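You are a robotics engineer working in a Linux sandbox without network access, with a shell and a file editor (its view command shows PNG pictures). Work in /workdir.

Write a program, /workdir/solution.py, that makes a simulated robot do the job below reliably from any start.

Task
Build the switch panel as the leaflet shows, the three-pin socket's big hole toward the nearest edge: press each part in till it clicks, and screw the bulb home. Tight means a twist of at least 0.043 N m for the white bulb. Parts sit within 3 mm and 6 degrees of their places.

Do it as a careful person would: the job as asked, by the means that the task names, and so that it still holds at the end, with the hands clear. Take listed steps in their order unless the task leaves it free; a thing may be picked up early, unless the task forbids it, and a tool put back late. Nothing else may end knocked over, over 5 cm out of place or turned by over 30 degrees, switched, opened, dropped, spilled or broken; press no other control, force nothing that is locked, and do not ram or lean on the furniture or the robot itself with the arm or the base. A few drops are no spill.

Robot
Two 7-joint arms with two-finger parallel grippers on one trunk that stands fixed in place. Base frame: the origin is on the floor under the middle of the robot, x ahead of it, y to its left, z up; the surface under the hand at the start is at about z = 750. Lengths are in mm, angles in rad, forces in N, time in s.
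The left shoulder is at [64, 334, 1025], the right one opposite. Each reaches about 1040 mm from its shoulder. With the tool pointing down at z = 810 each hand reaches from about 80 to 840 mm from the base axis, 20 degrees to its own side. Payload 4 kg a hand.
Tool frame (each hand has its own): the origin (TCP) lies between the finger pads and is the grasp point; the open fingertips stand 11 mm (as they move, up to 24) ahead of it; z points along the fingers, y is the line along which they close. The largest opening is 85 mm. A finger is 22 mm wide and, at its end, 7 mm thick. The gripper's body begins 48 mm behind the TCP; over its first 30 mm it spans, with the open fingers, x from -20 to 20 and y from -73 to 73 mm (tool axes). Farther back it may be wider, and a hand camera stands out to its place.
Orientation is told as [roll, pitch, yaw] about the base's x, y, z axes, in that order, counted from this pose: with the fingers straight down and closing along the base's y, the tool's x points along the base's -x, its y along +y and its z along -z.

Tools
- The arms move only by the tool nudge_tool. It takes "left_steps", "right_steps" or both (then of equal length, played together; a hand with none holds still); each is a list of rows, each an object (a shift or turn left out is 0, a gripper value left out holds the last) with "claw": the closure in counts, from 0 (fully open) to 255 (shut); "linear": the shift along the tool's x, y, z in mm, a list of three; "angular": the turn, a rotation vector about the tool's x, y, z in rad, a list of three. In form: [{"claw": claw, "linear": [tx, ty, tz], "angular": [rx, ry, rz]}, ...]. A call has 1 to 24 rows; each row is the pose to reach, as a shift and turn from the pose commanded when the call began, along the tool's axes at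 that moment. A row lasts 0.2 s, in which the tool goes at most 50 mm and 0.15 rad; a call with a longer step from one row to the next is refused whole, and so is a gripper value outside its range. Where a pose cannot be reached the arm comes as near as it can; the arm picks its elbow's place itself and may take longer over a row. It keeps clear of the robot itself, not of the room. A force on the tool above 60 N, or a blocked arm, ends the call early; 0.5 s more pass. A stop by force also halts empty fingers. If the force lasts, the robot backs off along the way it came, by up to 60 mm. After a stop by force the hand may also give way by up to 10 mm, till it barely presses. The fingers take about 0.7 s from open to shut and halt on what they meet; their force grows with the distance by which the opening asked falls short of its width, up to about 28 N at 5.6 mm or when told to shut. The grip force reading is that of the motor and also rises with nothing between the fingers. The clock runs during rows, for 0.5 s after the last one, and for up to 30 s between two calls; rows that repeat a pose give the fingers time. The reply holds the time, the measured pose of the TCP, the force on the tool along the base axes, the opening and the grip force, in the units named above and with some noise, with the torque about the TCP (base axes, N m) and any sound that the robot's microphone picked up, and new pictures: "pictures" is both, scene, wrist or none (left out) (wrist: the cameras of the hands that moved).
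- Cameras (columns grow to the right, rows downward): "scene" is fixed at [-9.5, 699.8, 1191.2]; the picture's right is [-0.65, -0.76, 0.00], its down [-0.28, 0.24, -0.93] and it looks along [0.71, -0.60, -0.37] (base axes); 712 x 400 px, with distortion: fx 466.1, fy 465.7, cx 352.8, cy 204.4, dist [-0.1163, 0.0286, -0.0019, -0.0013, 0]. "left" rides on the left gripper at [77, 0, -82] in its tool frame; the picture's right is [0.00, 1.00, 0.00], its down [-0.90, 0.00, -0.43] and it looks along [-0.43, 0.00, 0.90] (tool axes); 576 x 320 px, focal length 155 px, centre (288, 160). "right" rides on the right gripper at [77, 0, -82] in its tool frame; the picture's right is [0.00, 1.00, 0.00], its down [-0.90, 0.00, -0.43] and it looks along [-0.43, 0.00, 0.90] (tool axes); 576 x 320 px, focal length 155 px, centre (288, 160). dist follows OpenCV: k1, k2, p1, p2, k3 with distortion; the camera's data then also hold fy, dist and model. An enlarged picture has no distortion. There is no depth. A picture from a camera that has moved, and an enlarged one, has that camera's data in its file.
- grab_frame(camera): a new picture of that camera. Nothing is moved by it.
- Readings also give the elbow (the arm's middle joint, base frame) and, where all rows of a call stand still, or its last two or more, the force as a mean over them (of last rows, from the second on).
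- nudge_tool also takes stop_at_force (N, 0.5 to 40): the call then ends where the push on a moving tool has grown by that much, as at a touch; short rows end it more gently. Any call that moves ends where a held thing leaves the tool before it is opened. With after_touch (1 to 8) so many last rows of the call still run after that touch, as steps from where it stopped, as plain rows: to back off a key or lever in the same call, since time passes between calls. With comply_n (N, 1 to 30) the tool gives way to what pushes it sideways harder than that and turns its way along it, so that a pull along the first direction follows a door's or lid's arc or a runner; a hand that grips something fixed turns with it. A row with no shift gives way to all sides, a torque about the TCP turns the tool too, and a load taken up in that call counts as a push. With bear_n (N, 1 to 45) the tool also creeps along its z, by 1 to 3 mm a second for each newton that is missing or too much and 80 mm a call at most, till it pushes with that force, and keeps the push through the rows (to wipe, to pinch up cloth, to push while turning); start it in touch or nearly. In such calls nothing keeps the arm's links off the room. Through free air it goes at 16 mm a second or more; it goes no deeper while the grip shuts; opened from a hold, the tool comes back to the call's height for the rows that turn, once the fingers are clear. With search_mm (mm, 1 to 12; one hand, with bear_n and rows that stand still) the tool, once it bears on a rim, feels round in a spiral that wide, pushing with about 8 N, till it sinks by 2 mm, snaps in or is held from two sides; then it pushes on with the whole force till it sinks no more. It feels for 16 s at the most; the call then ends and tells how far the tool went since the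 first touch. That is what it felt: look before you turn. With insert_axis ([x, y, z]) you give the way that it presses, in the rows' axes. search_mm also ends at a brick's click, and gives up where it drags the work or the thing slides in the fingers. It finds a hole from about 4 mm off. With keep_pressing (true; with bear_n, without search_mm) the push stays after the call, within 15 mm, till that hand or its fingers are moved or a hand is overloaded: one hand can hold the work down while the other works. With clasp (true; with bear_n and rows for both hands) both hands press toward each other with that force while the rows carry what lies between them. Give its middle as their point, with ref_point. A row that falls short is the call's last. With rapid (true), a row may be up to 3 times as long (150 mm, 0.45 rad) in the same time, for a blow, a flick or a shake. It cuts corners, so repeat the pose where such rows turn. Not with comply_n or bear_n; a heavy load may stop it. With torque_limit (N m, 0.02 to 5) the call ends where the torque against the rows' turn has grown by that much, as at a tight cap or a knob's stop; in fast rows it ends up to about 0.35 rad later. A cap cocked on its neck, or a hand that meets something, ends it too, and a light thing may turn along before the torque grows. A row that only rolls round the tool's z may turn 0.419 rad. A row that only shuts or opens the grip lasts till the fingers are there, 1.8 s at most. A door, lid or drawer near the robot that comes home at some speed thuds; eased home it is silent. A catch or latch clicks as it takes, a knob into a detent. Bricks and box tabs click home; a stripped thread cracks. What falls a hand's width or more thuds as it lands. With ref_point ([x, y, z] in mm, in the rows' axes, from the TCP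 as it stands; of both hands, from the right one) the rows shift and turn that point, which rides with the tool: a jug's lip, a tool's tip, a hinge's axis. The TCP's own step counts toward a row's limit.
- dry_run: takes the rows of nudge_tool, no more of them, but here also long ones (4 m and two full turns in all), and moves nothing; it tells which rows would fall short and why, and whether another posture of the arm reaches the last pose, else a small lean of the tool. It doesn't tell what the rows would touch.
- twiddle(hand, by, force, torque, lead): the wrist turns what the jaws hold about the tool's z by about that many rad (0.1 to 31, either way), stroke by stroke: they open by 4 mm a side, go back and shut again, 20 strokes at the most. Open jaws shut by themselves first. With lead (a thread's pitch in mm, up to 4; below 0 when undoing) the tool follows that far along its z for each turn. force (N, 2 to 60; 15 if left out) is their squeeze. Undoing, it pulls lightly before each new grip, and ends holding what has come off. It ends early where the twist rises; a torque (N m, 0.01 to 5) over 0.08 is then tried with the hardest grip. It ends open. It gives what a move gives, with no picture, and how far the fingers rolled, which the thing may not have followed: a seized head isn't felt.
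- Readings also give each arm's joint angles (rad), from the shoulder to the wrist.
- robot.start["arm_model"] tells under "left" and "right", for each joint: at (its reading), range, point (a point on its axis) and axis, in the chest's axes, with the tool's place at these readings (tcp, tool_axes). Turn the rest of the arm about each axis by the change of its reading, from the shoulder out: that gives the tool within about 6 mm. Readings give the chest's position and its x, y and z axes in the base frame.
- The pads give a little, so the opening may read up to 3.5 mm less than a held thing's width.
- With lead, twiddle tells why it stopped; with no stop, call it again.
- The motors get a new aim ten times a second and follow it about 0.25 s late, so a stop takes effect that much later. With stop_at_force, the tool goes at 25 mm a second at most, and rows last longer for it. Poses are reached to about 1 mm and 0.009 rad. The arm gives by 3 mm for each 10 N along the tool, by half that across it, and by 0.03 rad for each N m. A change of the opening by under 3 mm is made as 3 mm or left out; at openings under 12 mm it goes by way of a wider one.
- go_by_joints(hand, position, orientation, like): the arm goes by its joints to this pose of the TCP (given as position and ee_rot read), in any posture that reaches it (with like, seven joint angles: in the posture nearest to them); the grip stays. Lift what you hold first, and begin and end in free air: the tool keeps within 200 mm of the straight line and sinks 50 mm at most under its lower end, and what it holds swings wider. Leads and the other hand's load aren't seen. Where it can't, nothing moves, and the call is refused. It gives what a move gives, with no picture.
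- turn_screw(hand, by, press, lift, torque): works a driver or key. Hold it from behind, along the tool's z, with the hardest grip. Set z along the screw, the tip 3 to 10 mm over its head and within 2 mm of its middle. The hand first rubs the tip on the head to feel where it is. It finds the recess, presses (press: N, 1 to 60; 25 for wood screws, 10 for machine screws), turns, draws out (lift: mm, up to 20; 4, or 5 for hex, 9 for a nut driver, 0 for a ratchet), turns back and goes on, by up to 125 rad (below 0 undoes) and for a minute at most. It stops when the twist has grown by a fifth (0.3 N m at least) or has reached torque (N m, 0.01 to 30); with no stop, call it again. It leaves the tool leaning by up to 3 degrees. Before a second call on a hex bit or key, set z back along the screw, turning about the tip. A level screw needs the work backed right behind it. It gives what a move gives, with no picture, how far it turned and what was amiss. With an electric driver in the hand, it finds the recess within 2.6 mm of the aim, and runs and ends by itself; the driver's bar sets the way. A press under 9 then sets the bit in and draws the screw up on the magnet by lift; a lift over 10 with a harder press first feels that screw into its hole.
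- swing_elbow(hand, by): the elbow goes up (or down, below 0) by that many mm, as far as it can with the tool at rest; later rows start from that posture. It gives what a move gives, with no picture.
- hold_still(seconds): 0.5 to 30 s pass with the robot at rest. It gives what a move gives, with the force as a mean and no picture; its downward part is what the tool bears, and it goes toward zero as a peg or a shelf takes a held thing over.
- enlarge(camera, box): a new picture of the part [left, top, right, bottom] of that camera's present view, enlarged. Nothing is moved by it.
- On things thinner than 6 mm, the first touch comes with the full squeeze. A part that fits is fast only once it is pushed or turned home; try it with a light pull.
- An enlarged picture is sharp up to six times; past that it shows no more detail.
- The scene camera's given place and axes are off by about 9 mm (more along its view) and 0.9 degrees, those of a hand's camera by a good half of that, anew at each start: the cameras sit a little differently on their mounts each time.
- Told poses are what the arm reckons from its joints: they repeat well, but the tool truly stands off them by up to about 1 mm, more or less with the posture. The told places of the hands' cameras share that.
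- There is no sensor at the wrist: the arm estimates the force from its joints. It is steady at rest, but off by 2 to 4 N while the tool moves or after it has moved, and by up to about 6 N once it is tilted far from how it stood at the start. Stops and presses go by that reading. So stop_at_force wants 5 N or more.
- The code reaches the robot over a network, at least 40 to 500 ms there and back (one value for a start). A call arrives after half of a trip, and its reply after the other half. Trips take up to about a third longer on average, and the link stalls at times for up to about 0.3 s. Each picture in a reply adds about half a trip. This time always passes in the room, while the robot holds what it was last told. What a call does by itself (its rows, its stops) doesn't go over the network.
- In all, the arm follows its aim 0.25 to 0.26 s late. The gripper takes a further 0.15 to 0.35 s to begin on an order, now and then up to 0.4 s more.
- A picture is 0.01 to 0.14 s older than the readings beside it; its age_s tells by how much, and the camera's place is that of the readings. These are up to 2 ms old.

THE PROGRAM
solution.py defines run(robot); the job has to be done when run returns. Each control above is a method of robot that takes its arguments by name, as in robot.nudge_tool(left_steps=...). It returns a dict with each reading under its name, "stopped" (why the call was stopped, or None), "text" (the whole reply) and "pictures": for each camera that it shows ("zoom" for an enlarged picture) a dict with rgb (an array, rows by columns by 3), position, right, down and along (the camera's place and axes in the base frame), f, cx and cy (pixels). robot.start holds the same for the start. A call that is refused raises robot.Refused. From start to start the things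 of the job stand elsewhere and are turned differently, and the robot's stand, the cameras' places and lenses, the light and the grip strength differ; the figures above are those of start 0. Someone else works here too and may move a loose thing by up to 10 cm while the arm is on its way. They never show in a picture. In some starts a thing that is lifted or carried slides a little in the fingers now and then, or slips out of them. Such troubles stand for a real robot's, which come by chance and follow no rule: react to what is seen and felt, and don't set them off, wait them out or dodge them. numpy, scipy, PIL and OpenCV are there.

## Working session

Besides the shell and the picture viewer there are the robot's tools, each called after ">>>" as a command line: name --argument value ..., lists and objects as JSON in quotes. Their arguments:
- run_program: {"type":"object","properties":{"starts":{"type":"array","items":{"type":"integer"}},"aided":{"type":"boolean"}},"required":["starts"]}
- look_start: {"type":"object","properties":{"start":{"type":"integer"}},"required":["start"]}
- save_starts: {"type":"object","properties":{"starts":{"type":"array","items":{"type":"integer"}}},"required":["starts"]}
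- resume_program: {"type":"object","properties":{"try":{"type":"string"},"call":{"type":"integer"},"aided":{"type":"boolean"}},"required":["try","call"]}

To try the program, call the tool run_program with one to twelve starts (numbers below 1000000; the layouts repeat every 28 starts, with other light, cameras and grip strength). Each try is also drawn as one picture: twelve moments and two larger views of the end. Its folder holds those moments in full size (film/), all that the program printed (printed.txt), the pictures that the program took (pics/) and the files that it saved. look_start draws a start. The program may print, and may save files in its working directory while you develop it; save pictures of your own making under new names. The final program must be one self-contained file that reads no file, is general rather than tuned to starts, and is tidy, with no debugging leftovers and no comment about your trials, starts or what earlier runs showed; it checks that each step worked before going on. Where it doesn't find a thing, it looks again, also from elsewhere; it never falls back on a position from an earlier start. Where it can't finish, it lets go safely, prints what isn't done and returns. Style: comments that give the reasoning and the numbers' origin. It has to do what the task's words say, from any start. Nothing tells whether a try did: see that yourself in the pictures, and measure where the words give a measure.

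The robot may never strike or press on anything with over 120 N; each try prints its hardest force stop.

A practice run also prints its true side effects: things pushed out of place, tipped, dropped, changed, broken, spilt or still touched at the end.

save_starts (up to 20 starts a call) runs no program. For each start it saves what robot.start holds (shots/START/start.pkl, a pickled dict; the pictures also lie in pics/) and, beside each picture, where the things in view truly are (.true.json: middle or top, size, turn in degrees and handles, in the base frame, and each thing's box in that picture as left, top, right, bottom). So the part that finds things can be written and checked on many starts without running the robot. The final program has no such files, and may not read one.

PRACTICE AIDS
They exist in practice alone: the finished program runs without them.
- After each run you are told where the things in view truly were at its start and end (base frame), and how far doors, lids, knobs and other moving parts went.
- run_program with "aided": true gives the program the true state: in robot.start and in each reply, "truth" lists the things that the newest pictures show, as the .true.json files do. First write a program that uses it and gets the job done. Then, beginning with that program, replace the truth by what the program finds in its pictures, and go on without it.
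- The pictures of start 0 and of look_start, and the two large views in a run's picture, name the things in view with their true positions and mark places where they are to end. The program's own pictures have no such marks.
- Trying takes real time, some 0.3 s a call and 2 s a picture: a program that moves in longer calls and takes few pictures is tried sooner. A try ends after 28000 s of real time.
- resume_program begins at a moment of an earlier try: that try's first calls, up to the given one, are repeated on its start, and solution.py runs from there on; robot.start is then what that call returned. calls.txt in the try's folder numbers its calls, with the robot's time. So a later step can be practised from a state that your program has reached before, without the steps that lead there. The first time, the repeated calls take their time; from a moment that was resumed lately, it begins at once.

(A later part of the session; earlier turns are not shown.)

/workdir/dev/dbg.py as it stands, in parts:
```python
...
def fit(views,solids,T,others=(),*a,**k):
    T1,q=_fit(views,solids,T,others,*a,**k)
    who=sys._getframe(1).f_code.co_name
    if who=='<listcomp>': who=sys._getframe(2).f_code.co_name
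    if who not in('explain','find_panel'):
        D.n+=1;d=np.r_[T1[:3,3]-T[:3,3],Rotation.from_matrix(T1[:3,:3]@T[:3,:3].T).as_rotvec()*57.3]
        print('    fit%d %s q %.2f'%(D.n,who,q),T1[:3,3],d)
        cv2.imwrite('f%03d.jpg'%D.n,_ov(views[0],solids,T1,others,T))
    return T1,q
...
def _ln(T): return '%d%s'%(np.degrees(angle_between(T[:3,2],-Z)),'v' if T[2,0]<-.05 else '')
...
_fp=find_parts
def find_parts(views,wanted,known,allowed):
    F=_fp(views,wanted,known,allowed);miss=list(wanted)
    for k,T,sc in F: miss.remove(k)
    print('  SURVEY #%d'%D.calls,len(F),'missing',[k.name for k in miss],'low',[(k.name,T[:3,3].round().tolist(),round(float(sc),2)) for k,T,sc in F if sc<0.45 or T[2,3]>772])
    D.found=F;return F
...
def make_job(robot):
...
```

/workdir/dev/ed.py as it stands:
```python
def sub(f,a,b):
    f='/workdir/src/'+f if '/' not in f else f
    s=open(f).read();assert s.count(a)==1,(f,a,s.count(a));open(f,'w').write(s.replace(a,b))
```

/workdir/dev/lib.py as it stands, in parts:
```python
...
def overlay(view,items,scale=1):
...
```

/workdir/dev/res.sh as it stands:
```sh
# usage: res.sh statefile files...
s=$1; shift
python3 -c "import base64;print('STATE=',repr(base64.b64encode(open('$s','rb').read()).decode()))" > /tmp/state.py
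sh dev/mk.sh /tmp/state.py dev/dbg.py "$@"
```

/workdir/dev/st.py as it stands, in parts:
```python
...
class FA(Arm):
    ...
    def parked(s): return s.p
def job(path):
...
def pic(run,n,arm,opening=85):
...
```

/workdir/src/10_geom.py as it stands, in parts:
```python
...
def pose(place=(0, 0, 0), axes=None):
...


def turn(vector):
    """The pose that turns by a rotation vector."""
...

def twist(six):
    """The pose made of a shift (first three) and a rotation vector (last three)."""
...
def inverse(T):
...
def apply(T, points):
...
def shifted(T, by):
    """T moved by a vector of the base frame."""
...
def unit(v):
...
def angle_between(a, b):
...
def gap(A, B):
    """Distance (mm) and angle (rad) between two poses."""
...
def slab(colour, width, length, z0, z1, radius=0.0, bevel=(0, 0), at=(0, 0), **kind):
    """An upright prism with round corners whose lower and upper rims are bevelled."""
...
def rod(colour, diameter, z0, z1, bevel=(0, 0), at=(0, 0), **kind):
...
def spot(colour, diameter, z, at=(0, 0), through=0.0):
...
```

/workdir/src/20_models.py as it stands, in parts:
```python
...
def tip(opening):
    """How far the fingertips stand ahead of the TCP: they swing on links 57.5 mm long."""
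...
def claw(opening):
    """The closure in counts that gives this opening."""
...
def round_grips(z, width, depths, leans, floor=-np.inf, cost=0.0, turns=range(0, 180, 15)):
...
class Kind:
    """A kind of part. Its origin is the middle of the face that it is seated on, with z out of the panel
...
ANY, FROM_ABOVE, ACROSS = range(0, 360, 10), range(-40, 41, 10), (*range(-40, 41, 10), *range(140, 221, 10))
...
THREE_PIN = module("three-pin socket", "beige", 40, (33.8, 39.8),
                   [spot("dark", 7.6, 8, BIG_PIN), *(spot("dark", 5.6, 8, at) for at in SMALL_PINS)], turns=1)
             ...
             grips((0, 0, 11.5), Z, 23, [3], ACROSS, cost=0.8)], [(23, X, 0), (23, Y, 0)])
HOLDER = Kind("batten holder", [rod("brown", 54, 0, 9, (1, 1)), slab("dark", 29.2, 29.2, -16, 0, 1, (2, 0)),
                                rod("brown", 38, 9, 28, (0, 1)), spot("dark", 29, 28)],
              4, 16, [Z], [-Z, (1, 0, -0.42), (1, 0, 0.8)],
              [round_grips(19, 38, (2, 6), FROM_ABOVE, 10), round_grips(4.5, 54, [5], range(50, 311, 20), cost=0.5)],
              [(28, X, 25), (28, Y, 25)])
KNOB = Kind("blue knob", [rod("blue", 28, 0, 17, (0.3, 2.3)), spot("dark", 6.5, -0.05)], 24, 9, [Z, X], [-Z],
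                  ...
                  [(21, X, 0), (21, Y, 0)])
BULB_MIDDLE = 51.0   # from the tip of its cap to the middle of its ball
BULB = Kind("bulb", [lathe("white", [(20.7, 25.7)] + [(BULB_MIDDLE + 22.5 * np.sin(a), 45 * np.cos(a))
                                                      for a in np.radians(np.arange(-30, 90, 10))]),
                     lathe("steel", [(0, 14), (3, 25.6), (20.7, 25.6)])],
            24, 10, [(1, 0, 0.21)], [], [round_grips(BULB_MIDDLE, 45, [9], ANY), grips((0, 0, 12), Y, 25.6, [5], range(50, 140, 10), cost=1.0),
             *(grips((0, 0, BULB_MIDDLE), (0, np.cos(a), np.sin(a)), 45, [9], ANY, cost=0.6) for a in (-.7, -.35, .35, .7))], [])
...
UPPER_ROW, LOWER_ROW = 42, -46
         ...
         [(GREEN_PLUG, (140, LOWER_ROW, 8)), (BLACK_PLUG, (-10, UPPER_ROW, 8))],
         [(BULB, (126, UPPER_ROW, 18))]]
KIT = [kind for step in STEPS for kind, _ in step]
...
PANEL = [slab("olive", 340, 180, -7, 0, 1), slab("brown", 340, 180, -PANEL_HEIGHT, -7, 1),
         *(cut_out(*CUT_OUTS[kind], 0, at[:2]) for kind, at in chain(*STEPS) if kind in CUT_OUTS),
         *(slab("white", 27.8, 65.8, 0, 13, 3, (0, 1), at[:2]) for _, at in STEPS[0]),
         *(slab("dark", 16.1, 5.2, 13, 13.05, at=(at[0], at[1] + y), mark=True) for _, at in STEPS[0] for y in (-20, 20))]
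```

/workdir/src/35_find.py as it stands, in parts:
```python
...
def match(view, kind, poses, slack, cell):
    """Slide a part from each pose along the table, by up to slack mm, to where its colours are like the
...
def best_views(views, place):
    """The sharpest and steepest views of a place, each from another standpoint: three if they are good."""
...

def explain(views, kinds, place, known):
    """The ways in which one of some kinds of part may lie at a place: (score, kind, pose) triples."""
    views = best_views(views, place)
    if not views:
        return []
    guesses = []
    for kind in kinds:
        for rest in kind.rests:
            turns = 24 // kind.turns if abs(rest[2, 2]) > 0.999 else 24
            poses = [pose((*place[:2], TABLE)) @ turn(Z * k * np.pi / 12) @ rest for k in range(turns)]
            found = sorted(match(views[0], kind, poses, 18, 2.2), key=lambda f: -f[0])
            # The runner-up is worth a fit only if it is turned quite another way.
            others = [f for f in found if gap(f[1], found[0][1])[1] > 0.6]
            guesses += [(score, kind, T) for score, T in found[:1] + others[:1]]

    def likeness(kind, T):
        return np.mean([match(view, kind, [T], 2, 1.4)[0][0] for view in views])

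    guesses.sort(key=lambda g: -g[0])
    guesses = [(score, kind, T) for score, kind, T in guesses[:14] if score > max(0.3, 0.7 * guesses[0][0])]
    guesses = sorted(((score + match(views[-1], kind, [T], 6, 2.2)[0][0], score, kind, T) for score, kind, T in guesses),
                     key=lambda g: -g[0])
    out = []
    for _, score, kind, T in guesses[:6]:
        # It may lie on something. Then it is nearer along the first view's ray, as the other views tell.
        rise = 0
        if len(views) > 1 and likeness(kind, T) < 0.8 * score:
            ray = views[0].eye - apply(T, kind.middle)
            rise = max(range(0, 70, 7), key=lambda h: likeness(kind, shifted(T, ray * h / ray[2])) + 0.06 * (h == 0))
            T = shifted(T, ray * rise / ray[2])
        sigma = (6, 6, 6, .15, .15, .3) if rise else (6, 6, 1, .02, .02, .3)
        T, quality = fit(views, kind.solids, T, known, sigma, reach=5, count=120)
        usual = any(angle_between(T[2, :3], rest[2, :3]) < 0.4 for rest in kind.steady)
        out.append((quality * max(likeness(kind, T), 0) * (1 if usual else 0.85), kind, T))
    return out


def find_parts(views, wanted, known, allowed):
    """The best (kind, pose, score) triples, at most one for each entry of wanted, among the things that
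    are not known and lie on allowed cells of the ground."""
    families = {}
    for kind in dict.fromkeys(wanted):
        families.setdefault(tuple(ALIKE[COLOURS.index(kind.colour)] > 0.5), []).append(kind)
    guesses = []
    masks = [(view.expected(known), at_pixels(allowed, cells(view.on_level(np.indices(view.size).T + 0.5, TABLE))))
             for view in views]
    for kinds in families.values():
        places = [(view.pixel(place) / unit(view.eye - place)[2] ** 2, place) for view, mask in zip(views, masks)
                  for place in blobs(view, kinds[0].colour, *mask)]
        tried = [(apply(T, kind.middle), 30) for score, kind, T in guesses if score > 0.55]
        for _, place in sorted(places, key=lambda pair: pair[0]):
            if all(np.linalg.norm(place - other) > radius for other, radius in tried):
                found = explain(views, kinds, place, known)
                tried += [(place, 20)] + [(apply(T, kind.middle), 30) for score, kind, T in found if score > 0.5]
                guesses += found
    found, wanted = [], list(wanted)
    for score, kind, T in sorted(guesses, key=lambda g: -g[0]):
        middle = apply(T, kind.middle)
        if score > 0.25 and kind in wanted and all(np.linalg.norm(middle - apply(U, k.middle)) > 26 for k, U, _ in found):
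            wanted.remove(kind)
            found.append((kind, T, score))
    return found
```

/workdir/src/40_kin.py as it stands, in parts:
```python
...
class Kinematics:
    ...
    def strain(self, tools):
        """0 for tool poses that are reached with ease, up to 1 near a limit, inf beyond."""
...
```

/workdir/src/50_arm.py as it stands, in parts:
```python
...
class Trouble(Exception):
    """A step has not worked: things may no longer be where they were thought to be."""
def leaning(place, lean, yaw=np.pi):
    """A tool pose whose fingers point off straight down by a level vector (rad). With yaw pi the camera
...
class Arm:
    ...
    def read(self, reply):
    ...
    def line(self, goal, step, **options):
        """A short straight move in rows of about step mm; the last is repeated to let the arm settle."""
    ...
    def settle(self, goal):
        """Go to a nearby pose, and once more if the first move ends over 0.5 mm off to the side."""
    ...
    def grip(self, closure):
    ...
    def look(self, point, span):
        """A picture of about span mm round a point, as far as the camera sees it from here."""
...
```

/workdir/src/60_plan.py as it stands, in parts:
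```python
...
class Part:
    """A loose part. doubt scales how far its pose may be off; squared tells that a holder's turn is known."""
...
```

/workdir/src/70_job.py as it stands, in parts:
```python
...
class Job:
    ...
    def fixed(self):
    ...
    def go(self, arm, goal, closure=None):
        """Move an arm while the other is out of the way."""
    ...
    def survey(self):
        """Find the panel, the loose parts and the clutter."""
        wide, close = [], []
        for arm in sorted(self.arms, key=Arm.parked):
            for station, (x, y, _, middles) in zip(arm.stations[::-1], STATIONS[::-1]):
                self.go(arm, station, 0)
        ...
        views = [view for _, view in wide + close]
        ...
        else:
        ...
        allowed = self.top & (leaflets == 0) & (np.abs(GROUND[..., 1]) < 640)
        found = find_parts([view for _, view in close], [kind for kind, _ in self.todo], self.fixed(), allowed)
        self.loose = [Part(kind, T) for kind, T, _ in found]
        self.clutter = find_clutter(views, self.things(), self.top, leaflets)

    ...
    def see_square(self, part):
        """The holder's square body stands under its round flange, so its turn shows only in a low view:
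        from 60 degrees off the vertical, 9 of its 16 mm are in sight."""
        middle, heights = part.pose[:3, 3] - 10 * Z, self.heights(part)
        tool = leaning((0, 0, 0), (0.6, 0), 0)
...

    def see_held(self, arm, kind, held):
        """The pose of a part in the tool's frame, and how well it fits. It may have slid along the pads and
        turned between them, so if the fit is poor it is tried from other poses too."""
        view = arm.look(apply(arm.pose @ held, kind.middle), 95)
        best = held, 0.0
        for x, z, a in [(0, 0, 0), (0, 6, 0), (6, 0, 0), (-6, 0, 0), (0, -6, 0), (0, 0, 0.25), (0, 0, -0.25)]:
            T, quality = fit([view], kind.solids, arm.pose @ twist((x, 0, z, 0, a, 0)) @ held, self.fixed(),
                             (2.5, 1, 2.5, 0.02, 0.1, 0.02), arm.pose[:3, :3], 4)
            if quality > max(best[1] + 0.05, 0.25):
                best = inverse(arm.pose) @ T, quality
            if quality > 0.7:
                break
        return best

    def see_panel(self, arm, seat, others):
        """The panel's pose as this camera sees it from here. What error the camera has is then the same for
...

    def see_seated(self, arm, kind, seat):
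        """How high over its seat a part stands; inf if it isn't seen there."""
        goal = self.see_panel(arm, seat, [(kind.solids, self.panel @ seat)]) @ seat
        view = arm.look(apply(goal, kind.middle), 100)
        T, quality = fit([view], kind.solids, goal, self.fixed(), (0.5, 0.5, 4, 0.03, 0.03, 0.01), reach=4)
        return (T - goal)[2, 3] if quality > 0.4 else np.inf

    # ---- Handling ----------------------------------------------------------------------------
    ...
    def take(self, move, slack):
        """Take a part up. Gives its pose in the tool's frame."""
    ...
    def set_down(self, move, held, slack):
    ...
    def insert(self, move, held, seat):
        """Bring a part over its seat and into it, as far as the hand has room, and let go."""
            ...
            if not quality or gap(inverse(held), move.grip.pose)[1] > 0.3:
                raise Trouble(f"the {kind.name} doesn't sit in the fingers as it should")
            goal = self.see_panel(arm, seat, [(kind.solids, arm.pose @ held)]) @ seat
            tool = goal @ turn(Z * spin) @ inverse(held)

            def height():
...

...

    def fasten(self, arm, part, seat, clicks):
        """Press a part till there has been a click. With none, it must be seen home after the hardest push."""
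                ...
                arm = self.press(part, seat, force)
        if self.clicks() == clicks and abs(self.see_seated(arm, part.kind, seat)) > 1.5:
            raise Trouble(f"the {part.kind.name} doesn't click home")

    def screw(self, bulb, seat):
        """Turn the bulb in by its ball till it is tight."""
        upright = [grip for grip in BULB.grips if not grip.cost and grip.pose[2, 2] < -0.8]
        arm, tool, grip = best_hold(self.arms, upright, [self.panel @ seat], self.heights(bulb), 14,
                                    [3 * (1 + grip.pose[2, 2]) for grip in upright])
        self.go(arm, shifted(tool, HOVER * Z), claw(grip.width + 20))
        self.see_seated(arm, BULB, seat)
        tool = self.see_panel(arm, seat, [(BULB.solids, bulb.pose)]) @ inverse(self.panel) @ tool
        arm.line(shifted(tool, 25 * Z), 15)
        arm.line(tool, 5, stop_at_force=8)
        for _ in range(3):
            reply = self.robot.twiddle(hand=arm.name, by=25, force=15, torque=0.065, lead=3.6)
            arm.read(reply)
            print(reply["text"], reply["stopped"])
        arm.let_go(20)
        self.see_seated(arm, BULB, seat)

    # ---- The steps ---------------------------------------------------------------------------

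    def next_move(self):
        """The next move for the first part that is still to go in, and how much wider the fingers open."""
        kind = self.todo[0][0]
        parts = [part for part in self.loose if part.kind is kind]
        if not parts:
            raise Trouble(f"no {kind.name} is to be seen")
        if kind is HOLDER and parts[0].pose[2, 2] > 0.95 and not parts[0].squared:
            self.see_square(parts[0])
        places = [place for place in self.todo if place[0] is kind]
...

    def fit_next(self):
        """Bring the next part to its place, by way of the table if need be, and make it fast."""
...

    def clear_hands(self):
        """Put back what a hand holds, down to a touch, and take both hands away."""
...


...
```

View /workdir/view/m.png

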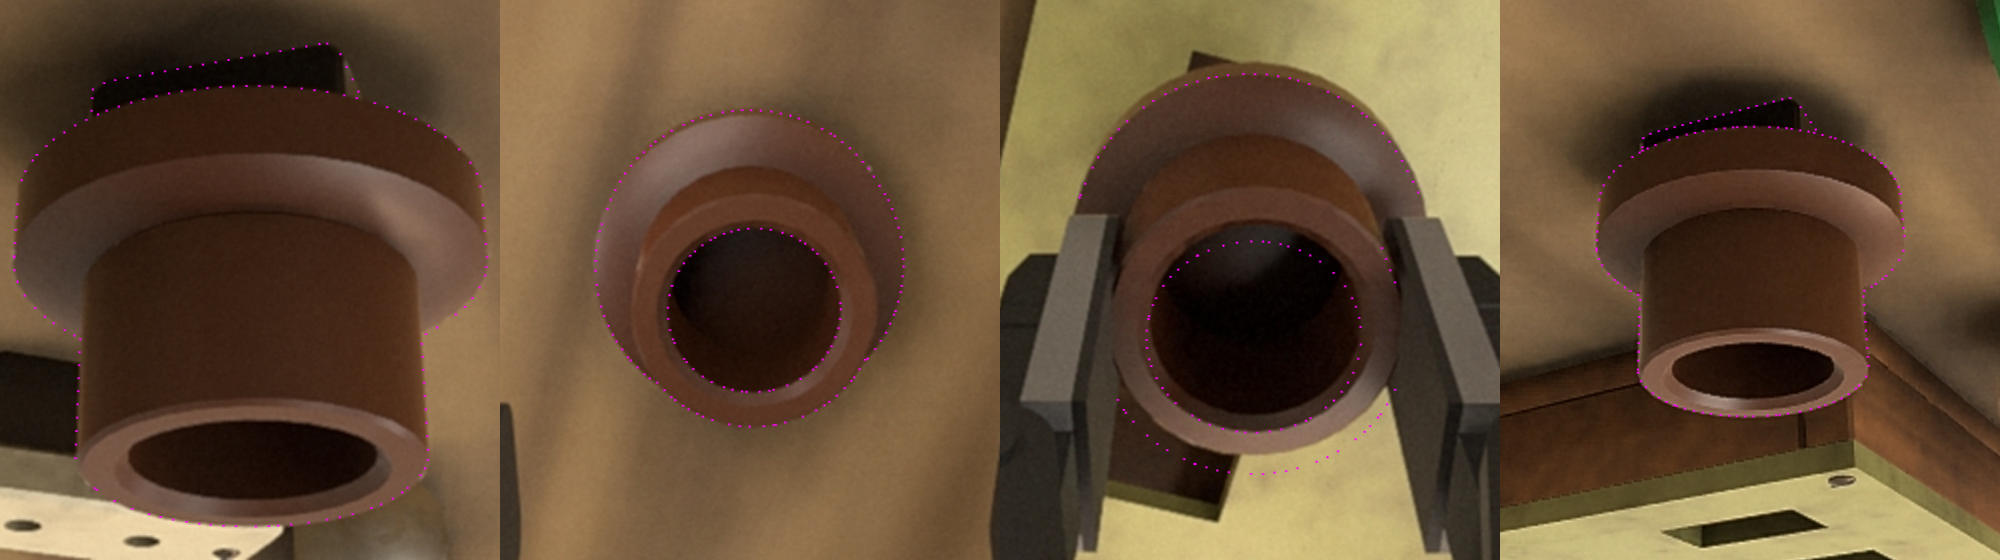

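```bash
cd /workdir; export OMP_NUM_THREADS=1 OPENBLAS_NUM_THREADS=1; python3 - <<'E'
exec(open('dev/ed.py').read())
sub('20_models.py','''HOLDER = Kind("batten holder", [rod("brown", 54, 0, 9, (1, 1)), slab("dark", 29.2, 29.2, -16, 0, 1, (2, 0)),
                                rod("brown", 38, 9, 28, (0, 1)), spot("dark", 29, 28)],
              4, 16, [Z], [-Z, (1, 0, -0.42), (1, 0, 0.8)],
              [round_grips(19, 38, (2, 6), FROM_ABOVE, 10), round_grips(4.5, 54, [5], range(50, 311, 20), cost=0.5)],
              [(28, X, 25), (28, Y, 25)])''','''HOLDER = Kind("batten holder", [rod("brown", 53.5, 0, 8.8, (0.4, 0.4)), slab("dark", 29, 29, -12, 0, 1, (1.5, 0)),
                                rod("brown", 37.8, 8.8, 32, (0, 1)), spot("dark", 26.7, 30.2, through=4.5)],
              4, 12, [Z], [-Z, (1, 0, -0.35), (1, 0, 1)],
              [round_grips(21, 37.8, (3, 8), FROM_ABOVE, 10), round_grips(4.4, 53.5, [5], range(50, 311, 20), cost=0.5)],
              [(32, X, 25), (32, Y, 25)])''')
sub('70_job.py','''        from 60 degrees off the vertical, 9 of its 16 mm are in sight."""
        middle, heights = part.pose[:3, 3] - 10 * Z, self.heights(part)''','''        from 60 degrees off the vertical, 5 of its 12 mm are in sight."""
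        middle, heights = part.pose[:3, 3] - 6 * Z, self.heights(part)''')
E
cat > /tmp/a.py <<'E'
exec(open('/workdir/dev/st.py').read())
ims=[]
for run,n,p in(('017_start13',31,(641.9,-151.7,838.9)),('017_start0',56,(740.1,-66.6,838.5))):
  j=job(f'runs/{run}/state044.pkl');v=pic(run,n,j.arms[1],37);R=[]
  for x,z in((0,0),(2,0),(-2,0),(0,3),(0,-3)):
    T,q=fit([v],HOLDER.solids,shifted(pose(p),v.tool[:3,0]*x+v.tool[:3,2]*z),[(PANEL,j.panel)],(2.5,1,2.5,.02,.1,.02),v.tool[:3,:3],4);print(x,z,T[:3,3],T[2,:3],'%.2f'%q);R.append((q,T))
  ims.append(overlay(v,[(HOLDER.solids,max(R,key=lambda r:r[0])[1])],1.5))
cv2.imwrite('view/m.png',np.hstack(ims))
E
python3 /tmp/a.py
```

```text
0 0 [ 641.81 -151.37  839.93] [ 0.01 -0.04  1.  ] 0.37
2 0 [ 641.85 -152.91  839.53] [ 0. -0.  1.] 0.63
-2 0 [ 641.93 -150.83  839.35] [ 0.01 -0.03  1.  ] 0.32
0 3 [ 641.97 -152.49  834.88] [-0.01  0.03  1.  ] 0.24
0 -3 [ 641.78 -151.63  841.89] [-0.    0.01  1.  ] 0.43
0 0 [739.68 -67.27 838.28] [-0.02 -0.    1.  ] 0.61
2 0 [740.79 -66.79 839.2 ] [-0.  0.  1.] 0.64
-2 0 [739.01 -67.43 837.71] [-0.04 -0.01  1.  ] 0.70
0 3 [739.11 -67.47 837.11] [-0.02 -0.    1.  ] 0.58
0 -3 [740.47 -66.87 839.54] [-0.02 -0.    1.  ] 0.60
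```

View /workdir/view/m.png

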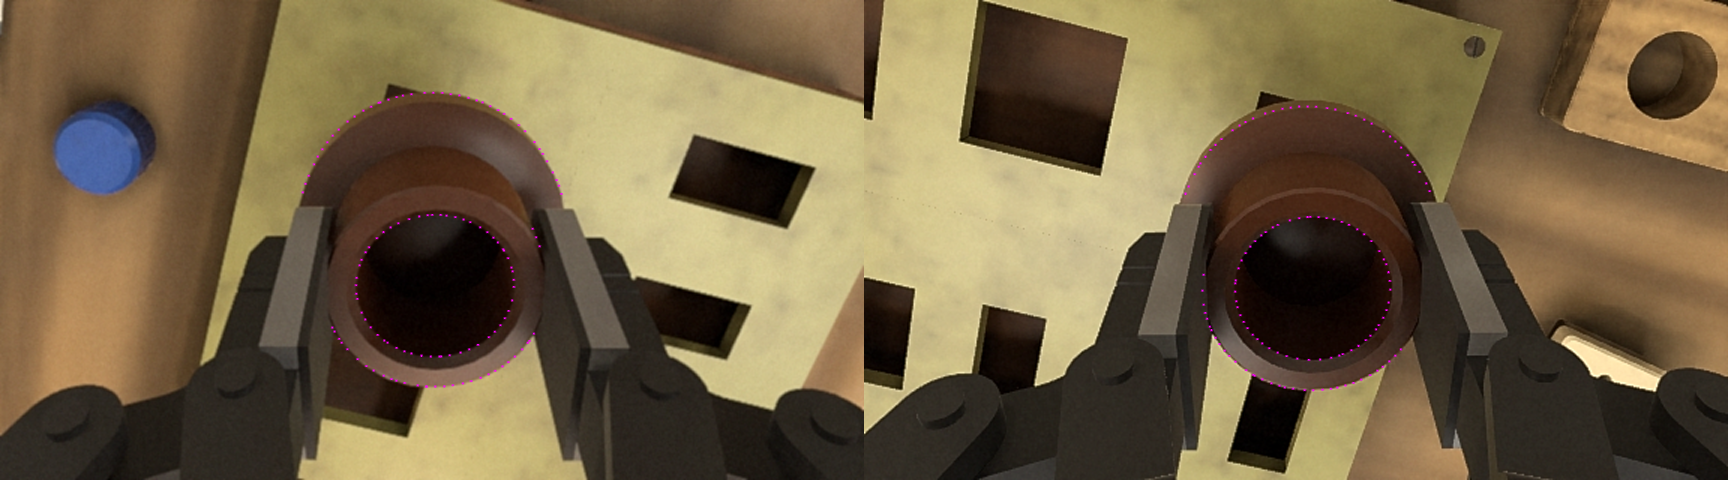

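```bash
cd /workdir; python3 - <<'E'
exec(open('dev/ed.py').read())
sub('70_job.py','''        """The pose of a part in the tool's frame, and how well it fits. It may have slid along the pads and
        turned between them, so if the fit is poor it is tried from other poses too."""
        view = arm.look(apply(arm.pose @ held, kind.middle), 95)
        best = held, 0.0
        for x, z, a in [(0, 0, 0), (0, 6, 0), (6, 0, 0), (-6, 0, 0), (0, -6, 0), (0, 0, 0.25), (0, 0, -0.25)]:
            T, quality = fit([view], kind.solids, arm.pose @ twist((x, 0, z, 0, a, 0)) @ held, self.fixed(),
                             (2.5, 1, 2.5, 0.02, 0.1, 0.02), arm.pose[:3, :3], 4)
            if quality > max(best[1] + 0.05, 0.25):
                best = inverse(arm.pose) @ T, quality
            if quality > 0.7:
                break
        return best
''','''        """The pose of a part in the tool's frame, and how well it fits. Mostly it sits as it was taken. But it
        may have slid along the pads or turned between them: such a pose counts if it fits clearly better."""
        view, axes = arm.look(apply(arm.pose @ held, kind.middle), 95), arm.pose[:3, :3]
        T, quality = fit([view], kind.solids, arm.pose @ held, self.fixed(), (1, 1, 1, 0.015, 0.015, 0.015), axes, 2)
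        for x, z, a in [(0, 0, 0), (0, 5, 0), (5, 0, 0), (-5, 0, 0), (0, -5, 0), (0, 0, 0.25), (0, 0, -0.25)]:
            other, better = fit([view], kind.solids, arm.pose @ twist((x, 0, z, 0, a, 0)) @ held, self.fixed(),
                                (2.5, 1, 2.5, 0.02, 0.1, 0.02), axes, 4)
            if better > quality + 0.12:
                T, quality = other, better
            if quality > 0.6:
                break
        return (inverse(arm.pose) @ T, quality) if quality > 0.25 else (held, 0.0)
''')
E
cat > dev/e7.py <<'E'
def run(robot):
    j,_=make_job(robot);a=j.arms[1];seat=pose((126,42,18));ball=np.array([740.7,-66.1,862.])
    j.loose=[Part(BULB,pose(ball-51*Z))]
    d=unit((ball-a.kinematics.shoulder)[:2])
    def at(lean,z):
        T=leaning((0,0,0),np.radians(lean)*d);return shifted(T,ball*(1,1,0)+z*Z+T[:3,2]*(16-tip(45)))
    j.go(a,shifted(at(12,862),50*Z),claw(65))
    for lean,F in((12,8),(9,8),(9,15),(6,8),(6,15),(3,8),(3,15)):
        a.line(shifted(at(10,862),40*Z),15);z=j.see_seated(a,BULB,seat)+792+18+51
        a.line(at(lean,z),5);print('lean',lean,'F',F,'z',z,(a.pose-at(lean,z))[:3,3],_ln(a.pose),a.joints)
        a.read(j.robot.twiddle(hand=a.name,by=1.5,force=F,torque=0.065,lead=3.6))
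    for tq in(0.065,0.08,0.12,0.2,0.3,0.5):
        a.line(shifted(at(10,862),40*Z),15);z=j.see_seated(a,BULB,seat)+792+18+51
        a.line(at(5,z),5);print('tq',tq,z)
        a.read(j.robot.twiddle(hand=a.name,by=15,force=15,torque=tq,lead=3.6))
    a.line(shifted(at(10,862),40*Z),15);print(j.see_seated(a,BULB,seat))
E
sh dev/res.sh runs/017_start0/state102.pkl dev/e7.py; sed -n 126,131p runs/017_start0/calls.txt
```

```text
126 198.6 s nudge_tool
127 200.3 s nudge_tool
128 202.3 s nudge_tool
129 204.0 s nudge_tool
130 206.0 s nudge_tool
131 206.1 s enlarge
```

>>> resume_program --try "017_start0" --call 129 --aided true

```text
start 0: the program ran to its end; ended at 471 s after 69 calls; force stops 0; side effects: none; picture: runs/018_start0/film.png
truly, at the start (base frame, mm): switch panel box middle [698.0, 60.0, 777.0], turned -90.0 degrees; white switch middle [458.0, 104.0, 762.0], turned -46.0 degrees; white switch middle [719.0, 396.0, 762.0], turned -73.0 degrees; white switch middle [634.0, 473.0, 762.0], turned -135.0 degrees; white switch middle [877.0, 332.0, 762.0], turned -20.0 degrees; white switch middle [430.0, 363.0, 762.0], turned 84.0 degrees; white switch middle [652.0, 318.0, 762.0], turned 116.0 degrees; porcelain fuse middle [840.0, 46.0, 762.0], turned -67.0 degrees; porcelain fuse middle [767.0, 307.0, 762.0], turned 42.0 degrees; porcelain fuse middle [869.0, 458.0, 762.0], turned -20.0 degrees; red indicator middle [401.0, -237.0, 762.0], turned -31.0 degrees; two-pin socket middle [606.0, -321.0, 762.0], turned 104.0 degrees; three-pin socket middle [672.0, -197.0, 762.0], turned 169.0 degrees; fan regulator middle [540.0, 73.0, 767.0], turned -48.0 degrees; batten holder middle [599.0, -168.0, 772.0], turned 82.0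 degrees; blue knob middle [873.0, -225.0, 758.0], turned -101.0 degrees
truly, at the end (base frame, mm): switch panel box middle [698.0, 60.0, 777.0], turned -90.0 degrees; white switch middle [458.0, 104.0, 762.0], turned -46.0 degrees; white switch middle [719.0, 396.0, 762.0], turned -73.0 degrees; white switch middle [634.0, 473.0, 762.0], turned -135.0 degrees; white switch middle [877.0, 332.0, 762.0], turned -20.0 degrees; white switch middle [430.0, 363.0, 762.0], turned 84.0 degrees; white switch middle [652.0, 318.0, 762.0], turned 116.0 degrees; porcelain fuse middle [840.0, 46.0, 762.0], turned -67.0 degrees; porcelain fuse middle [767.0, 307.0, 762.0], turned 42.0 degrees; porcelain fuse middle [869.0, 458.0, 762.0], turned -20.0 degrees; red indicator middle [401.0, -237.0, 762.0], turned -31.0 degrees; two-pin socket middle [606.0, -321.0, 762.0], turned 104.0 degrees; three-pin socket middle [672.0, -197.0, 762.0], turned 169.0 degrees; fan regulator middle [540.0, 73.0, 767.0], turned -48.0 degrees; batten holder middle [739.0, -66.0, 802.0], turned -1.0 degrees; blue knob middle [873.0, -225.0, 758.0], turned -101.0 degrees
6 -66.6 809.5] [ 0.  -0.   0.5  0.1  0.5  0. ]
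lean 3 F 8 z 861.4669724820392 [0.2 0.6 0.5] 2 [0.377, 1.257, 0.073, 0.243, -0.068, 1.592, -0.36]
      #133 twiddle fingers rolled: 1.501 / strokes: 2
    fit13 see_panel q 0.81 [697.9  59.5 791. ] [-0.5 -0.7 -1.   0.1 -0.  -0.3]
    fit14 see_seated q 0.99 [739.5 -66.7 808.5] [ 0.1 -0.  -0.4  0.1  0.7 -0. ]
lean 3 F 15 z 860.6322508726146 [-1.1  0.1 -0.3] 3 [0.367, 1.239, -0.017, 0.29, 0.017, 1.559, -0.374]
      #138 twiddle fingers rolled: 1.501 / strokes: 2
    fit15 see_panel q 0.87 [698.   59.8 791.1] [-0.4 -0.4 -0.9  0.1 -0.  -0.2]
    fit16 see_seated q 1.00 [739.7 -66.4 807.8] [ 0.  -0.  -1.2  0.2  0.4 -0. ]
tq 0.065 859.786543095758
      #143 twiddle fingers rolled: 6.266 / strokes: 5 / stopped: the twist at the wrist rose to the torque asked for
    fit17 see_panel q 0.82 [697.9  59.4 791.1] [-0.5 -0.8 -0.9  0.1 -0.  -0.2]
    fit18 see_seated q 1.00 [739.7 -66.8 804.3] [ 0.1 -0.  -4.7  0.1  0.6 -0. ]
tq 0.08 856.3432506859042
      #148 twiddle fingers rolled: 0.192 / strokes: 2 / stopped: the twist at the wrist rose to the torque asked for
    fit19 see_panel q 0.82 [698.1  59.5 791.2] [-0.3 -0.6 -0.8  0.1 -0.  -0.2]
    fit20 see_seated q 1.00 [739.7 -66.6 804.1] [ 0.1 -0.  -4.9  0.2  0.6  0. ]
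tq 0.12 856.101956509585
      #153 twiddle fingers rolled: 0.035 / strokes: 2 / stopped: the twist at the wrist rose to the torque asked for
    fit21 see_panel q 0.95 [698.3  59.4 791.3] [-0.1 -0.7 -0.7  0.1 -0.  -0.2]
    fit22 see_seated q 1.00 [739.9 -66.7 804. ] [ 0.   0.  -5.1 -0.   0.5 -0. ]
tq 0.2 855.9131050464192
      #158 twiddle fingers rolled: 0.035 / strokes: 2 / stopped: the twist at the wrist rose to the torque asked for
    fit23 see_panel q 0.86 [697.9  59.4 791. ] [-0.5 -0.7 -1.   0.1 -0.  -0.2]
    fit24 see_seated q 1.00 [739.6 -66.7 804. ] [ 0.  -0.  -4.8  0.1  0.5  0. ]
tq 0.3 856.1699378412776
      #163 twiddle fingers rolled: 0.035 / strokes: 2 / stopped: the twist at the wrist rose to the torque asked for
    fit25 see_panel q 0.84 [698.1  59.4 791.1] [-0.2 -0.7 -0.9  0.1 -0.  -0.2]
    fit26 see_seated q 1.00 [739.8 -66.7 804.1] [ 0.  -0.  -4.9  0.2  0.5 -0. ]
tq 0.5 856.1207737500258
      #168 twiddle fingers rolled: 0.035 / strokes: 2 / stopped: the twist at the wrist rose to the torque asked for
    fit27 see_panel q 0.83 [697.7  59.2 790.7] [-0.7 -1.  -1.3  0.1 -0.  -0.3]
    fit28 see_seated q 1.00 [739.3 -67.  804.2] [ 0.1  0.  -4.4 -0.1  1.  -0. ]
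-4.377365540495475
```

```bash
cd /workdir; grep -v "see_panel" runs/018_start0/printed.txt | cut -c1-200 | head -24; grep -n "twiddle" runs/018_start0/calls.txt | tail -7;  tail -25 runs/018_start0/calls.txt | tr '\n' ';'
```

```text
    fit2 see_seated q 0.99 [739.6 -66.8 810.9] [ 0.1 -0.   2.1  0.2  0.7 -0. ]
lean 12 F 8 z 863.1372733739139 [-0.8  0.2  0.1] 11 [0.468, 1.026, 0.293, 0.785, -0.279, 1.152, -0.25]
      #108 twiddle fingers rolled: 0.017 / strokes: 2 / stopped: the twist at the wrist rose to the torque asked for
    fit4 see_seated q 0.99 [739.5 -66.5 810.9] [ 0.1 -0.   2.   0.2  0.6 -0. ]
lean 9 F 8 z 862.9600828499955 [-0.4  0.1 -0.5] 9 [0.449, 1.07, 0.281, 0.684, -0.269, 1.248, -0.267]
      #113 twiddle fingers rolled: 0.035 / strokes: 2 / stopped: the twist at the wrist rose to the torque asked for
    fit6 see_seated q 0.99 [739.5 -66.6 810.9] [ 0.  -0.   1.7  0.   0.5  0. ]
lean 9 F 15 z 862.7005183836447 [-0.8  0.6 -0.2] 8 [0.445, 1.08, 0.269, 0.656, -0.255, 1.272, -0.272]
      #118 twiddle fingers rolled: 0.157 / strokes: 2 / stopped: the twist at the wrist rose to the torque asked for
    fit8 see_seated q 0.99 [739.6 -66.6 810.7] [ 0.  -0.   1.6  0.1  0.4  0. ]
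lean 6 F 8 z 862.6463630298127 [-0.2  0.2 -0.2] 6 [0.422, 1.141, 0.255, 0.513, -0.246, 1.396, -0.295]
      #123 twiddle fingers rolled: 0.524 / strokes: 2 / stopped: the twist at the wrist rose to the torque asked for
    fit10 see_seated q 0.99 [739.7 -66.6 810.4] [ 0.  -0.   1.2  0.2  0.5 -0. ]
lean 6 F 15 z 862.2482216625872 [ 0.2 -0.5 -0.2] 5 [0.419, 1.148, 0.236, 0.494, -0.218, 1.408, -0.304]
      #128 twiddle fingers rolled: 1.501 / strokes: 3
    fit12 see_seated q 0.99 [739.6 -66.6 809.5] [ 0.  -0.   0.5  0.1  0.5  0. ]
lean 3 F 8 z 861.4669724820392 [0.2 0.6 0.5] 2 [0.377, 1.257, 0.073, 0.243, -0.068, 1.592, -0.36]
      #133 twiddle fingers rolled: 1.501 / strokes: 2
    fit14 see_seated q 0.99 [739.5 -66.7 808.5] [ 0.1 -0.  -0.4  0.1  0.7 -0. ]
lean 3 F 15 z 860.6322508726146 [-1.1  0.1 -0.3] 3 [0.367, 1.239, -0.017, 0.29, 0.017, 1.559, -0.374]
      #138 twiddle fingers rolled: 1.501 / strokes: 2
    fit16 see_seated q 1.00 [739.7 -66.4 807.8] [ 0.  -0.  -1.2  0.2  0.4 -0. ]
tq 0.065 859.786543095758
      #143 twiddle fingers rolled: 6.266 / strokes: 5 / stopped: the twist at the wrist rose to the torque asked for
165:165 326.7 s twiddle
170:170 382.8 s twiddle
175:175 400.9 s twiddle
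180:180 417.7 s twiddle
185:185 434.5 s twiddle
190:190 451.6 s twiddle
195:195 468.9 s twiddle
174 388.4 s nudge_tool;175 400.9 s twiddle;176 402.4 s nudge_tool;177 402.5 s enlarge;178 402.6 s enlarge;179 405.4 s nudge_tool;180 417.7 s twiddle;181 419.3 s nudge_tool;182 419.4 s enlarge;183 419.5 s enlarge;184 422.3 s nudge_tool;185 434.5 s twiddle;186 436.1 s nudge_tool;187 436.1 s enlarge;188 436.3 s enlarge;189 439.1 s nudge_tool;190 451.6 s twiddle;191 453.2 s nudge_tool;192 453.3 s enlarge;193 453.4 s enlarge;194 456.2 s nudge_tool;195 468.9 s twiddle;196 470.5 s nudge_tool;197 470.5 s enlarge;198 470.7 s enlarge;
```

```bash
cd /workdir; python3 - <<'E'
exec(open('dev/ed.py').read())
s=open('src/70_job.py').read()
a=s.index('    def screw(self');b=s.index('    # ---- The steps')
s=s[:a]+'''    def screw(self, bulb, seat):
        """Turn the bulb in by its ball till it is tight and is seen to have gone down the whole thread."""
        arm, tool, hover = over_ball(self.arms, apply(self.panel @ seat, BULB_MIDDLE * Z))
        for attempt in range(5):
            self.go(arm, hover, claw(BALL + 20))
            height = self.see_seated(arm, BULB, seat, bulb.pose)
            if not np.isfinite(height):
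                raise Trouble("the bulb isn't in its holder")
            bulb.pose = shifted(self.panel @ seat, height * Z)
            if attempt and tight and height < 1.5 - THREAD:
                return
            goal = shifted(self.see_panel(arm, seat, [(BULB.solids, bulb.pose)]) @ inverse(self.panel) @ tool, height * Z)
            arm.line(goal, 6, stop_at_force=9)
            arm.settle(goal)
            # It is run down with a light twist. The last is over twice the 0.043 N m that are asked for,
            # as a tool that is a little off the bulb's axis spends some of it on rubbing.
            for torque in (0.065, 0.1, 0.1, 0.1):
                reply = self.robot.twiddle(hand=arm.name, by=20, force=15, torque=torque, lead=PITCH)
                tight = "rose" in (arm.read(reply) or "") and torque > 0.08 and reply["fingers rolled"] < 0.1
                if tight:
                    break
            bulb.pose = shifted(bulb.pose, (arm.pose - goal)[2, 3] * Z)
            arm.grip(claw(BALL + 20))
            arm.line(hover, 15)
        raise Trouble("the bulb doesn't screw home")

'''+s[b:]
open('src/70_job.py','w').write(s)
f='70_job.py'
sub(f,'''    def see_seated(self, arm, kind, seat):
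        """How high over its seat a part stands; inf if it isn't seen there."""
        goal = self.see_panel(arm, seat, [(kind.solids, self.panel @ seat)]) @ seat
        view = arm.look(apply(goal, kind.middle), 100)
        T, quality = fit([view], kind.solids, goal, self.fixed(), (0.5, 0.5, 4, 0.03, 0.03, 0.01), reach=4)
        return (T - goal)[2, 3] if quality > 0.4 else np.inf
''','''    def see_seated(self, arm, part, seat):
        """How high over its seat a part stands."""
        kind = part.kind
        goal = self.see_panel(arm, seat, [(kind.solids, part.pose)]) @ seat
        view = arm.look(apply(goal, kind.middle), 100)
        T, quality = fit([view], kind.solids, shifted(goal, (part.pose - goal)[2, 3] * Z), self.fixed(),
                         (0.5, 0.5, 4, 0.05, 0.05, 0.01), reach=5)
        if quality < 0.4:
            raise Trouble(f"the {kind.name} isn't in its place")
        return (T - goal)[2, 3]
''')
sub(f,'''            height = self.see_seated(arm, BULB, seat, bulb.pose)
            if not np.isfinite(height):
                raise Trouble("the bulb isn't in its holder")
''','''            height = self.see_seated(arm, bulb, seat)
''')
sub(f,'''        for attempt in range(5):
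            self.go(arm, hover''','''        tight = False
        for _ in range(5):
            self.go(arm, hover''')
sub(f,'if attempt and tight and','if tight and')
sub(f,'abs(self.see_seated(arm, part.kind, seat)) > 1.5','self.see_seated(arm, part, seat) > 1.0')
sub(f,'''                raise Trouble(f"the {kind.name} doesn't sit in the fingers as it should")
''','''                raise Trouble(f"the {kind.name} doesn't sit in the fingers as it should")
            if kind is THREE_PIN and self.see_held(arm, kind, held @ turn(Z * np.pi))[1] > quality + 0.05:
                raise Trouble("the three-pin socket's big hole would be on the wrong side")
''')
sub(f,'''        found = find_parts([view for _, view in close], [kind for kind, _ in self.todo], self.fixed(), allowed)
''','''        found = find_parts([view for _, view in close], [kind for kind, _ in self.todo], self.fixed(), allowed, self.loose)
''')
s=open('src/70_job.py').read()
a=s.index('    def fit_next(self');b=s.index('    def clear_hands')
s=s[:a]+'''    def fetch(self):
        """Take up the next part, by way of the table if need be, with a grip that suits its place."""
        for _ in range(6):
            move, slack = self.next_move()
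            held = self.take(move, slack)
            if move.place:
                return move, held
            self.set_down(move, held, slack)
        raise Trouble(f"the {move.part.kind.name} can't be turned the right way")

    def fit_next(self):
        """Bring the next part to its place and make it fast."""
        place, clicks = self.todo[0], self.clicks()
        seat, part = pose(place[1]), next((part for part in self.loose if part.kind is BULB), None)
        # A bulb that stands in its holder already may be on the thread, so it is not pulled out again.
        if not (place[0] is BULB and part and gap(part.pose, self.panel @ seat)[0] < THREAD + 3):
            move, held = self.fetch()
            place, part, seat = move.place, move.part, inverse(self.panel) @ move.goal
            self.insert(move, held, seat)
        if part.kind is BULB:
            self.screw(part, seat)
        else:
            self.fasten(part, seat, clicks)
        self.loose.remove(part)
        self.seated.append((part.kind, seat))
        self.todo.remove(place)
        for arm in self.arms:
            arm.tried = []

'''+s[b:]
s=s.replace('def fasten(self, arm, part, seat, clicks)','def fasten(self, part, seat, clicks)')
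open('src/70_job.py','w').write(s)
f='20_models.py'
sub(f,'''BULB_MIDDLE = 51.0   # from the tip of its cap to the middle of its ball
''','''BALL, BULB_MIDDLE = 45.0, 51.0   # the bulb's width, and from the tip of its cap to the middle of its ball
PITCH, THREAD = 3.6, 7.2         # from where it rests on the holder's thread, it goes down by two turns
''')
sub(f,"24, 10, [(1, 0, 0.21)]","24, 11.3, [(1, 0, 0.21)]")
sub(f,"(126, UPPER_ROW, 18)","(126, UPPER_ROW, 20.7)")
open('src/60_plan.py','a').write('''

def over_ball(arms, ball):
    """An arm, its pose on the bulb's ball, and one over that to look from. To turn the bulb the tool must be
    within some 5 degrees of upright, so it leans no more than the reach asks for."""
    for lean, arm in product(np.radians(range(15)), sorted(arms, key=lambda arm: arm.parked())):
        outward = unit((ball - arm.kinematics.shoulder)[:2])
        tool, hover = (leaning(ball + up * Z, (lean + more) * outward) @ pose((16 - tip(BALL)) * Z)
                       for up, more in ((0, 0), (55, 0.12)))
        if np.isfinite(arm.kinematics.strain(np.array([tool, hover]))).all():
            return arm, tool, hover
    raise Trouble("no arm reaches the bulb")
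''')
f='35_find.py'
sub(f,'''def explain(views, kinds, place, known):''','''def likeness(views, kind, T):
    return np.mean([match(view, kind, [T], 2, 1.4)[0][0] for view in views])


def rate(views, kind, T, known, sigma):
    """Fit a part to some views from a guess: a (score, kind, pose) triple."""
    if not views:
        return 0.0, kind, T
    T, quality = fit(views, kind.solids, T, known, sigma, reach=5, count=120)
    usual = any(angle_between(T[2, :3], rest[2, :3]) < 0.4 for rest in kind.steady)
    return quality * max(likeness(views, kind, T), 0) * (1 if usual else 0.85), kind, T


def explain(views, kinds, place, known):''')
sub(f,'''
    def likeness(kind, T):
        return np.mean([match(view, kind, [T], 2, 1.4)[0][0] for view in views])

''','')
sub(f,'likeness(kind, T) < 0.8','likeness(views, kind, T) < 0.8')
sub(f,'likeness(kind, shifted(','likeness(views, kind, shifted(')
sub(f,'''        sigma = (6, 6, 6, .15, .15, .3) if rise else (6, 6, 1, .02, .02, .3)
        T, quality = fit(views, kind.solids, T, known, sigma, reach=5, count=120)
        usual = any(angle_between(T[2, :3], rest[2, :3]) < 0.4 for rest in kind.steady)
        out.append((quality * max(likeness(kind, T), 0) * (1 if usual else 0.85), kind, T))
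''','''        out.append(rate(views, kind, T, known, (6, 6, 6, .15, .15, .3) if rise else (6, 6, 1, .02, .02, .3)))
''')
sub(f,'''def find_parts(views, wanted, known, allowed):
    """The best (kind, pose, score) triples, at most one for each entry of wanted, among the things that
    are not known and lie on allowed cells of the ground."""''','''def find_parts(views, wanted, known, allowed, earlier=()):
    """The best (kind, pose, score) triples, at most one for each entry of wanted, among the things that
    are not known and lie on allowed cells of the ground. Where parts lay earlier is tried first."""''')
sub(f,'''    guesses = []
    masks =''','''    guesses = [rate(best_views(views, apply(part.pose, part.kind.middle)), part.kind, part.pose, known,
                    (3, 3, 1, .02, .02, .1)) for part in earlier]
    masks =''')
sub('dev/dbg.py','''def find_parts(views,wanted,known,allowed):
    F=_fp(views,wanted,known,allowed)''','''def find_parts(views,wanted,known,allowed,earlier):
    F=_fp(views,wanted,known,allowed,earlier)''')
sub('dev/dbg.py',"('explain','find_panel')","('rate','find_panel')")
E
grep -n "fingers rolled" -r dev/*.py | head -2
cat > dev/e7.py <<'E'
def run(robot):
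    r=robot.twiddle(hand='right',by=1,force=15,torque=0.065,lead=3.6);print({k:v for k,v in r.items() if not k.startswith(('left','right','chest','text','truth'))})
E
sh dev/mk.sh dev/e7.py
```

```text
(no output)
```

>>> run_program --starts '[0]' --aided true

```text
start 0: the program ran to its end; ended at 3 s after 1 calls; force stops 0; side effects: none; picture: runs/019_start0/film.png
truly, at the start (base frame, mm): switch panel box middle [698.0, 60.0, 777.0], turned -90.0 degrees; white switch middle [458.0, 104.0, 762.0], turned -46.0 degrees; white switch middle [719.0, 396.0, 762.0], turned -73.0 degrees; white switch middle [634.0, 473.0, 762.0], turned -135.0 degrees; white switch middle [877.0, 332.0, 762.0], turned -20.0 degrees; white switch middle [430.0, 363.0, 762.0], turned 84.0 degrees; white switch middle [652.0, 318.0, 762.0], turned 116.0 degrees; porcelain fuse middle [840.0, 46.0, 762.0], turned -67.0 degrees; porcelain fuse middle [767.0, 307.0, 762.0], turned 42.0 degrees; porcelain fuse middle [869.0, 458.0, 762.0], turned -20.0 degrees; red indicator middle [401.0, -237.0, 762.0], turned -31.0 degrees; two-pin socket middle [606.0, -321.0, 762.0], turned 104.0 degrees; three-pin socket middle [672.0, -197.0, 762.0], turned 169.0 degrees; fan regulator middle [540.0, 73.0, 767.0], turned -48.0 degrees; batten holder middle [599.0, -168.0, 772.0], turned 82.0 degrees; blue knob middle [873.0, -225.0, 758.0], turned -101.0 degrees
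truly, at the end (base frame, mm): switch panel box middle [698.0, 60.0, 777.0], turned -90.0 degrees; white switch middle [458.0, 104.0, 762.0], turned -46.0 degrees; white switch middle [719.0, 396.0, 762.0], turned -73.0 degrees; white switch middle [634.0, 473.0, 762.0], turned -135.0 degrees; white switch middle [877.0, 332.0, 762.0], turned -20.0 degrees; white switch middle [430.0, 363.0, 762.0], turned 84.0 degrees; white switch middle [652.0, 318.0, 762.0], turned 116.0 degrees; porcelain fuse middle [840.0, 46.0, 762.0], turned -67.0 degrees; porcelain fuse middle [767.0, 307.0, 762.0], turned 42.0 degrees; porcelain fuse middle [869.0, 458.0, 762.0], turned -20.0 degrees; red indicator middle [401.0, -237.0, 762.0], turned -31.0 degrees; two-pin socket middle [606.0, -321.0, 762.0], turned 104.0 degrees; three-pin socket middle [672.0, -197.0, 762.0], turned 169.0 degrees; fan regulator middle [540.0, 73.0, 767.0], turned -48.0 degrees; batten holder middle [599.0, -168.0, 772.0], turned 82.0 degrees; blue knob middle [873.0, -225.0, 758.0], turned -101.0 degrees
{'stopped': 'the jaws are shut, and hold nothing', 'time': 3.0, 'fingers rolled': 0.0, 'strokes': 0, 'pictures': {}}
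```

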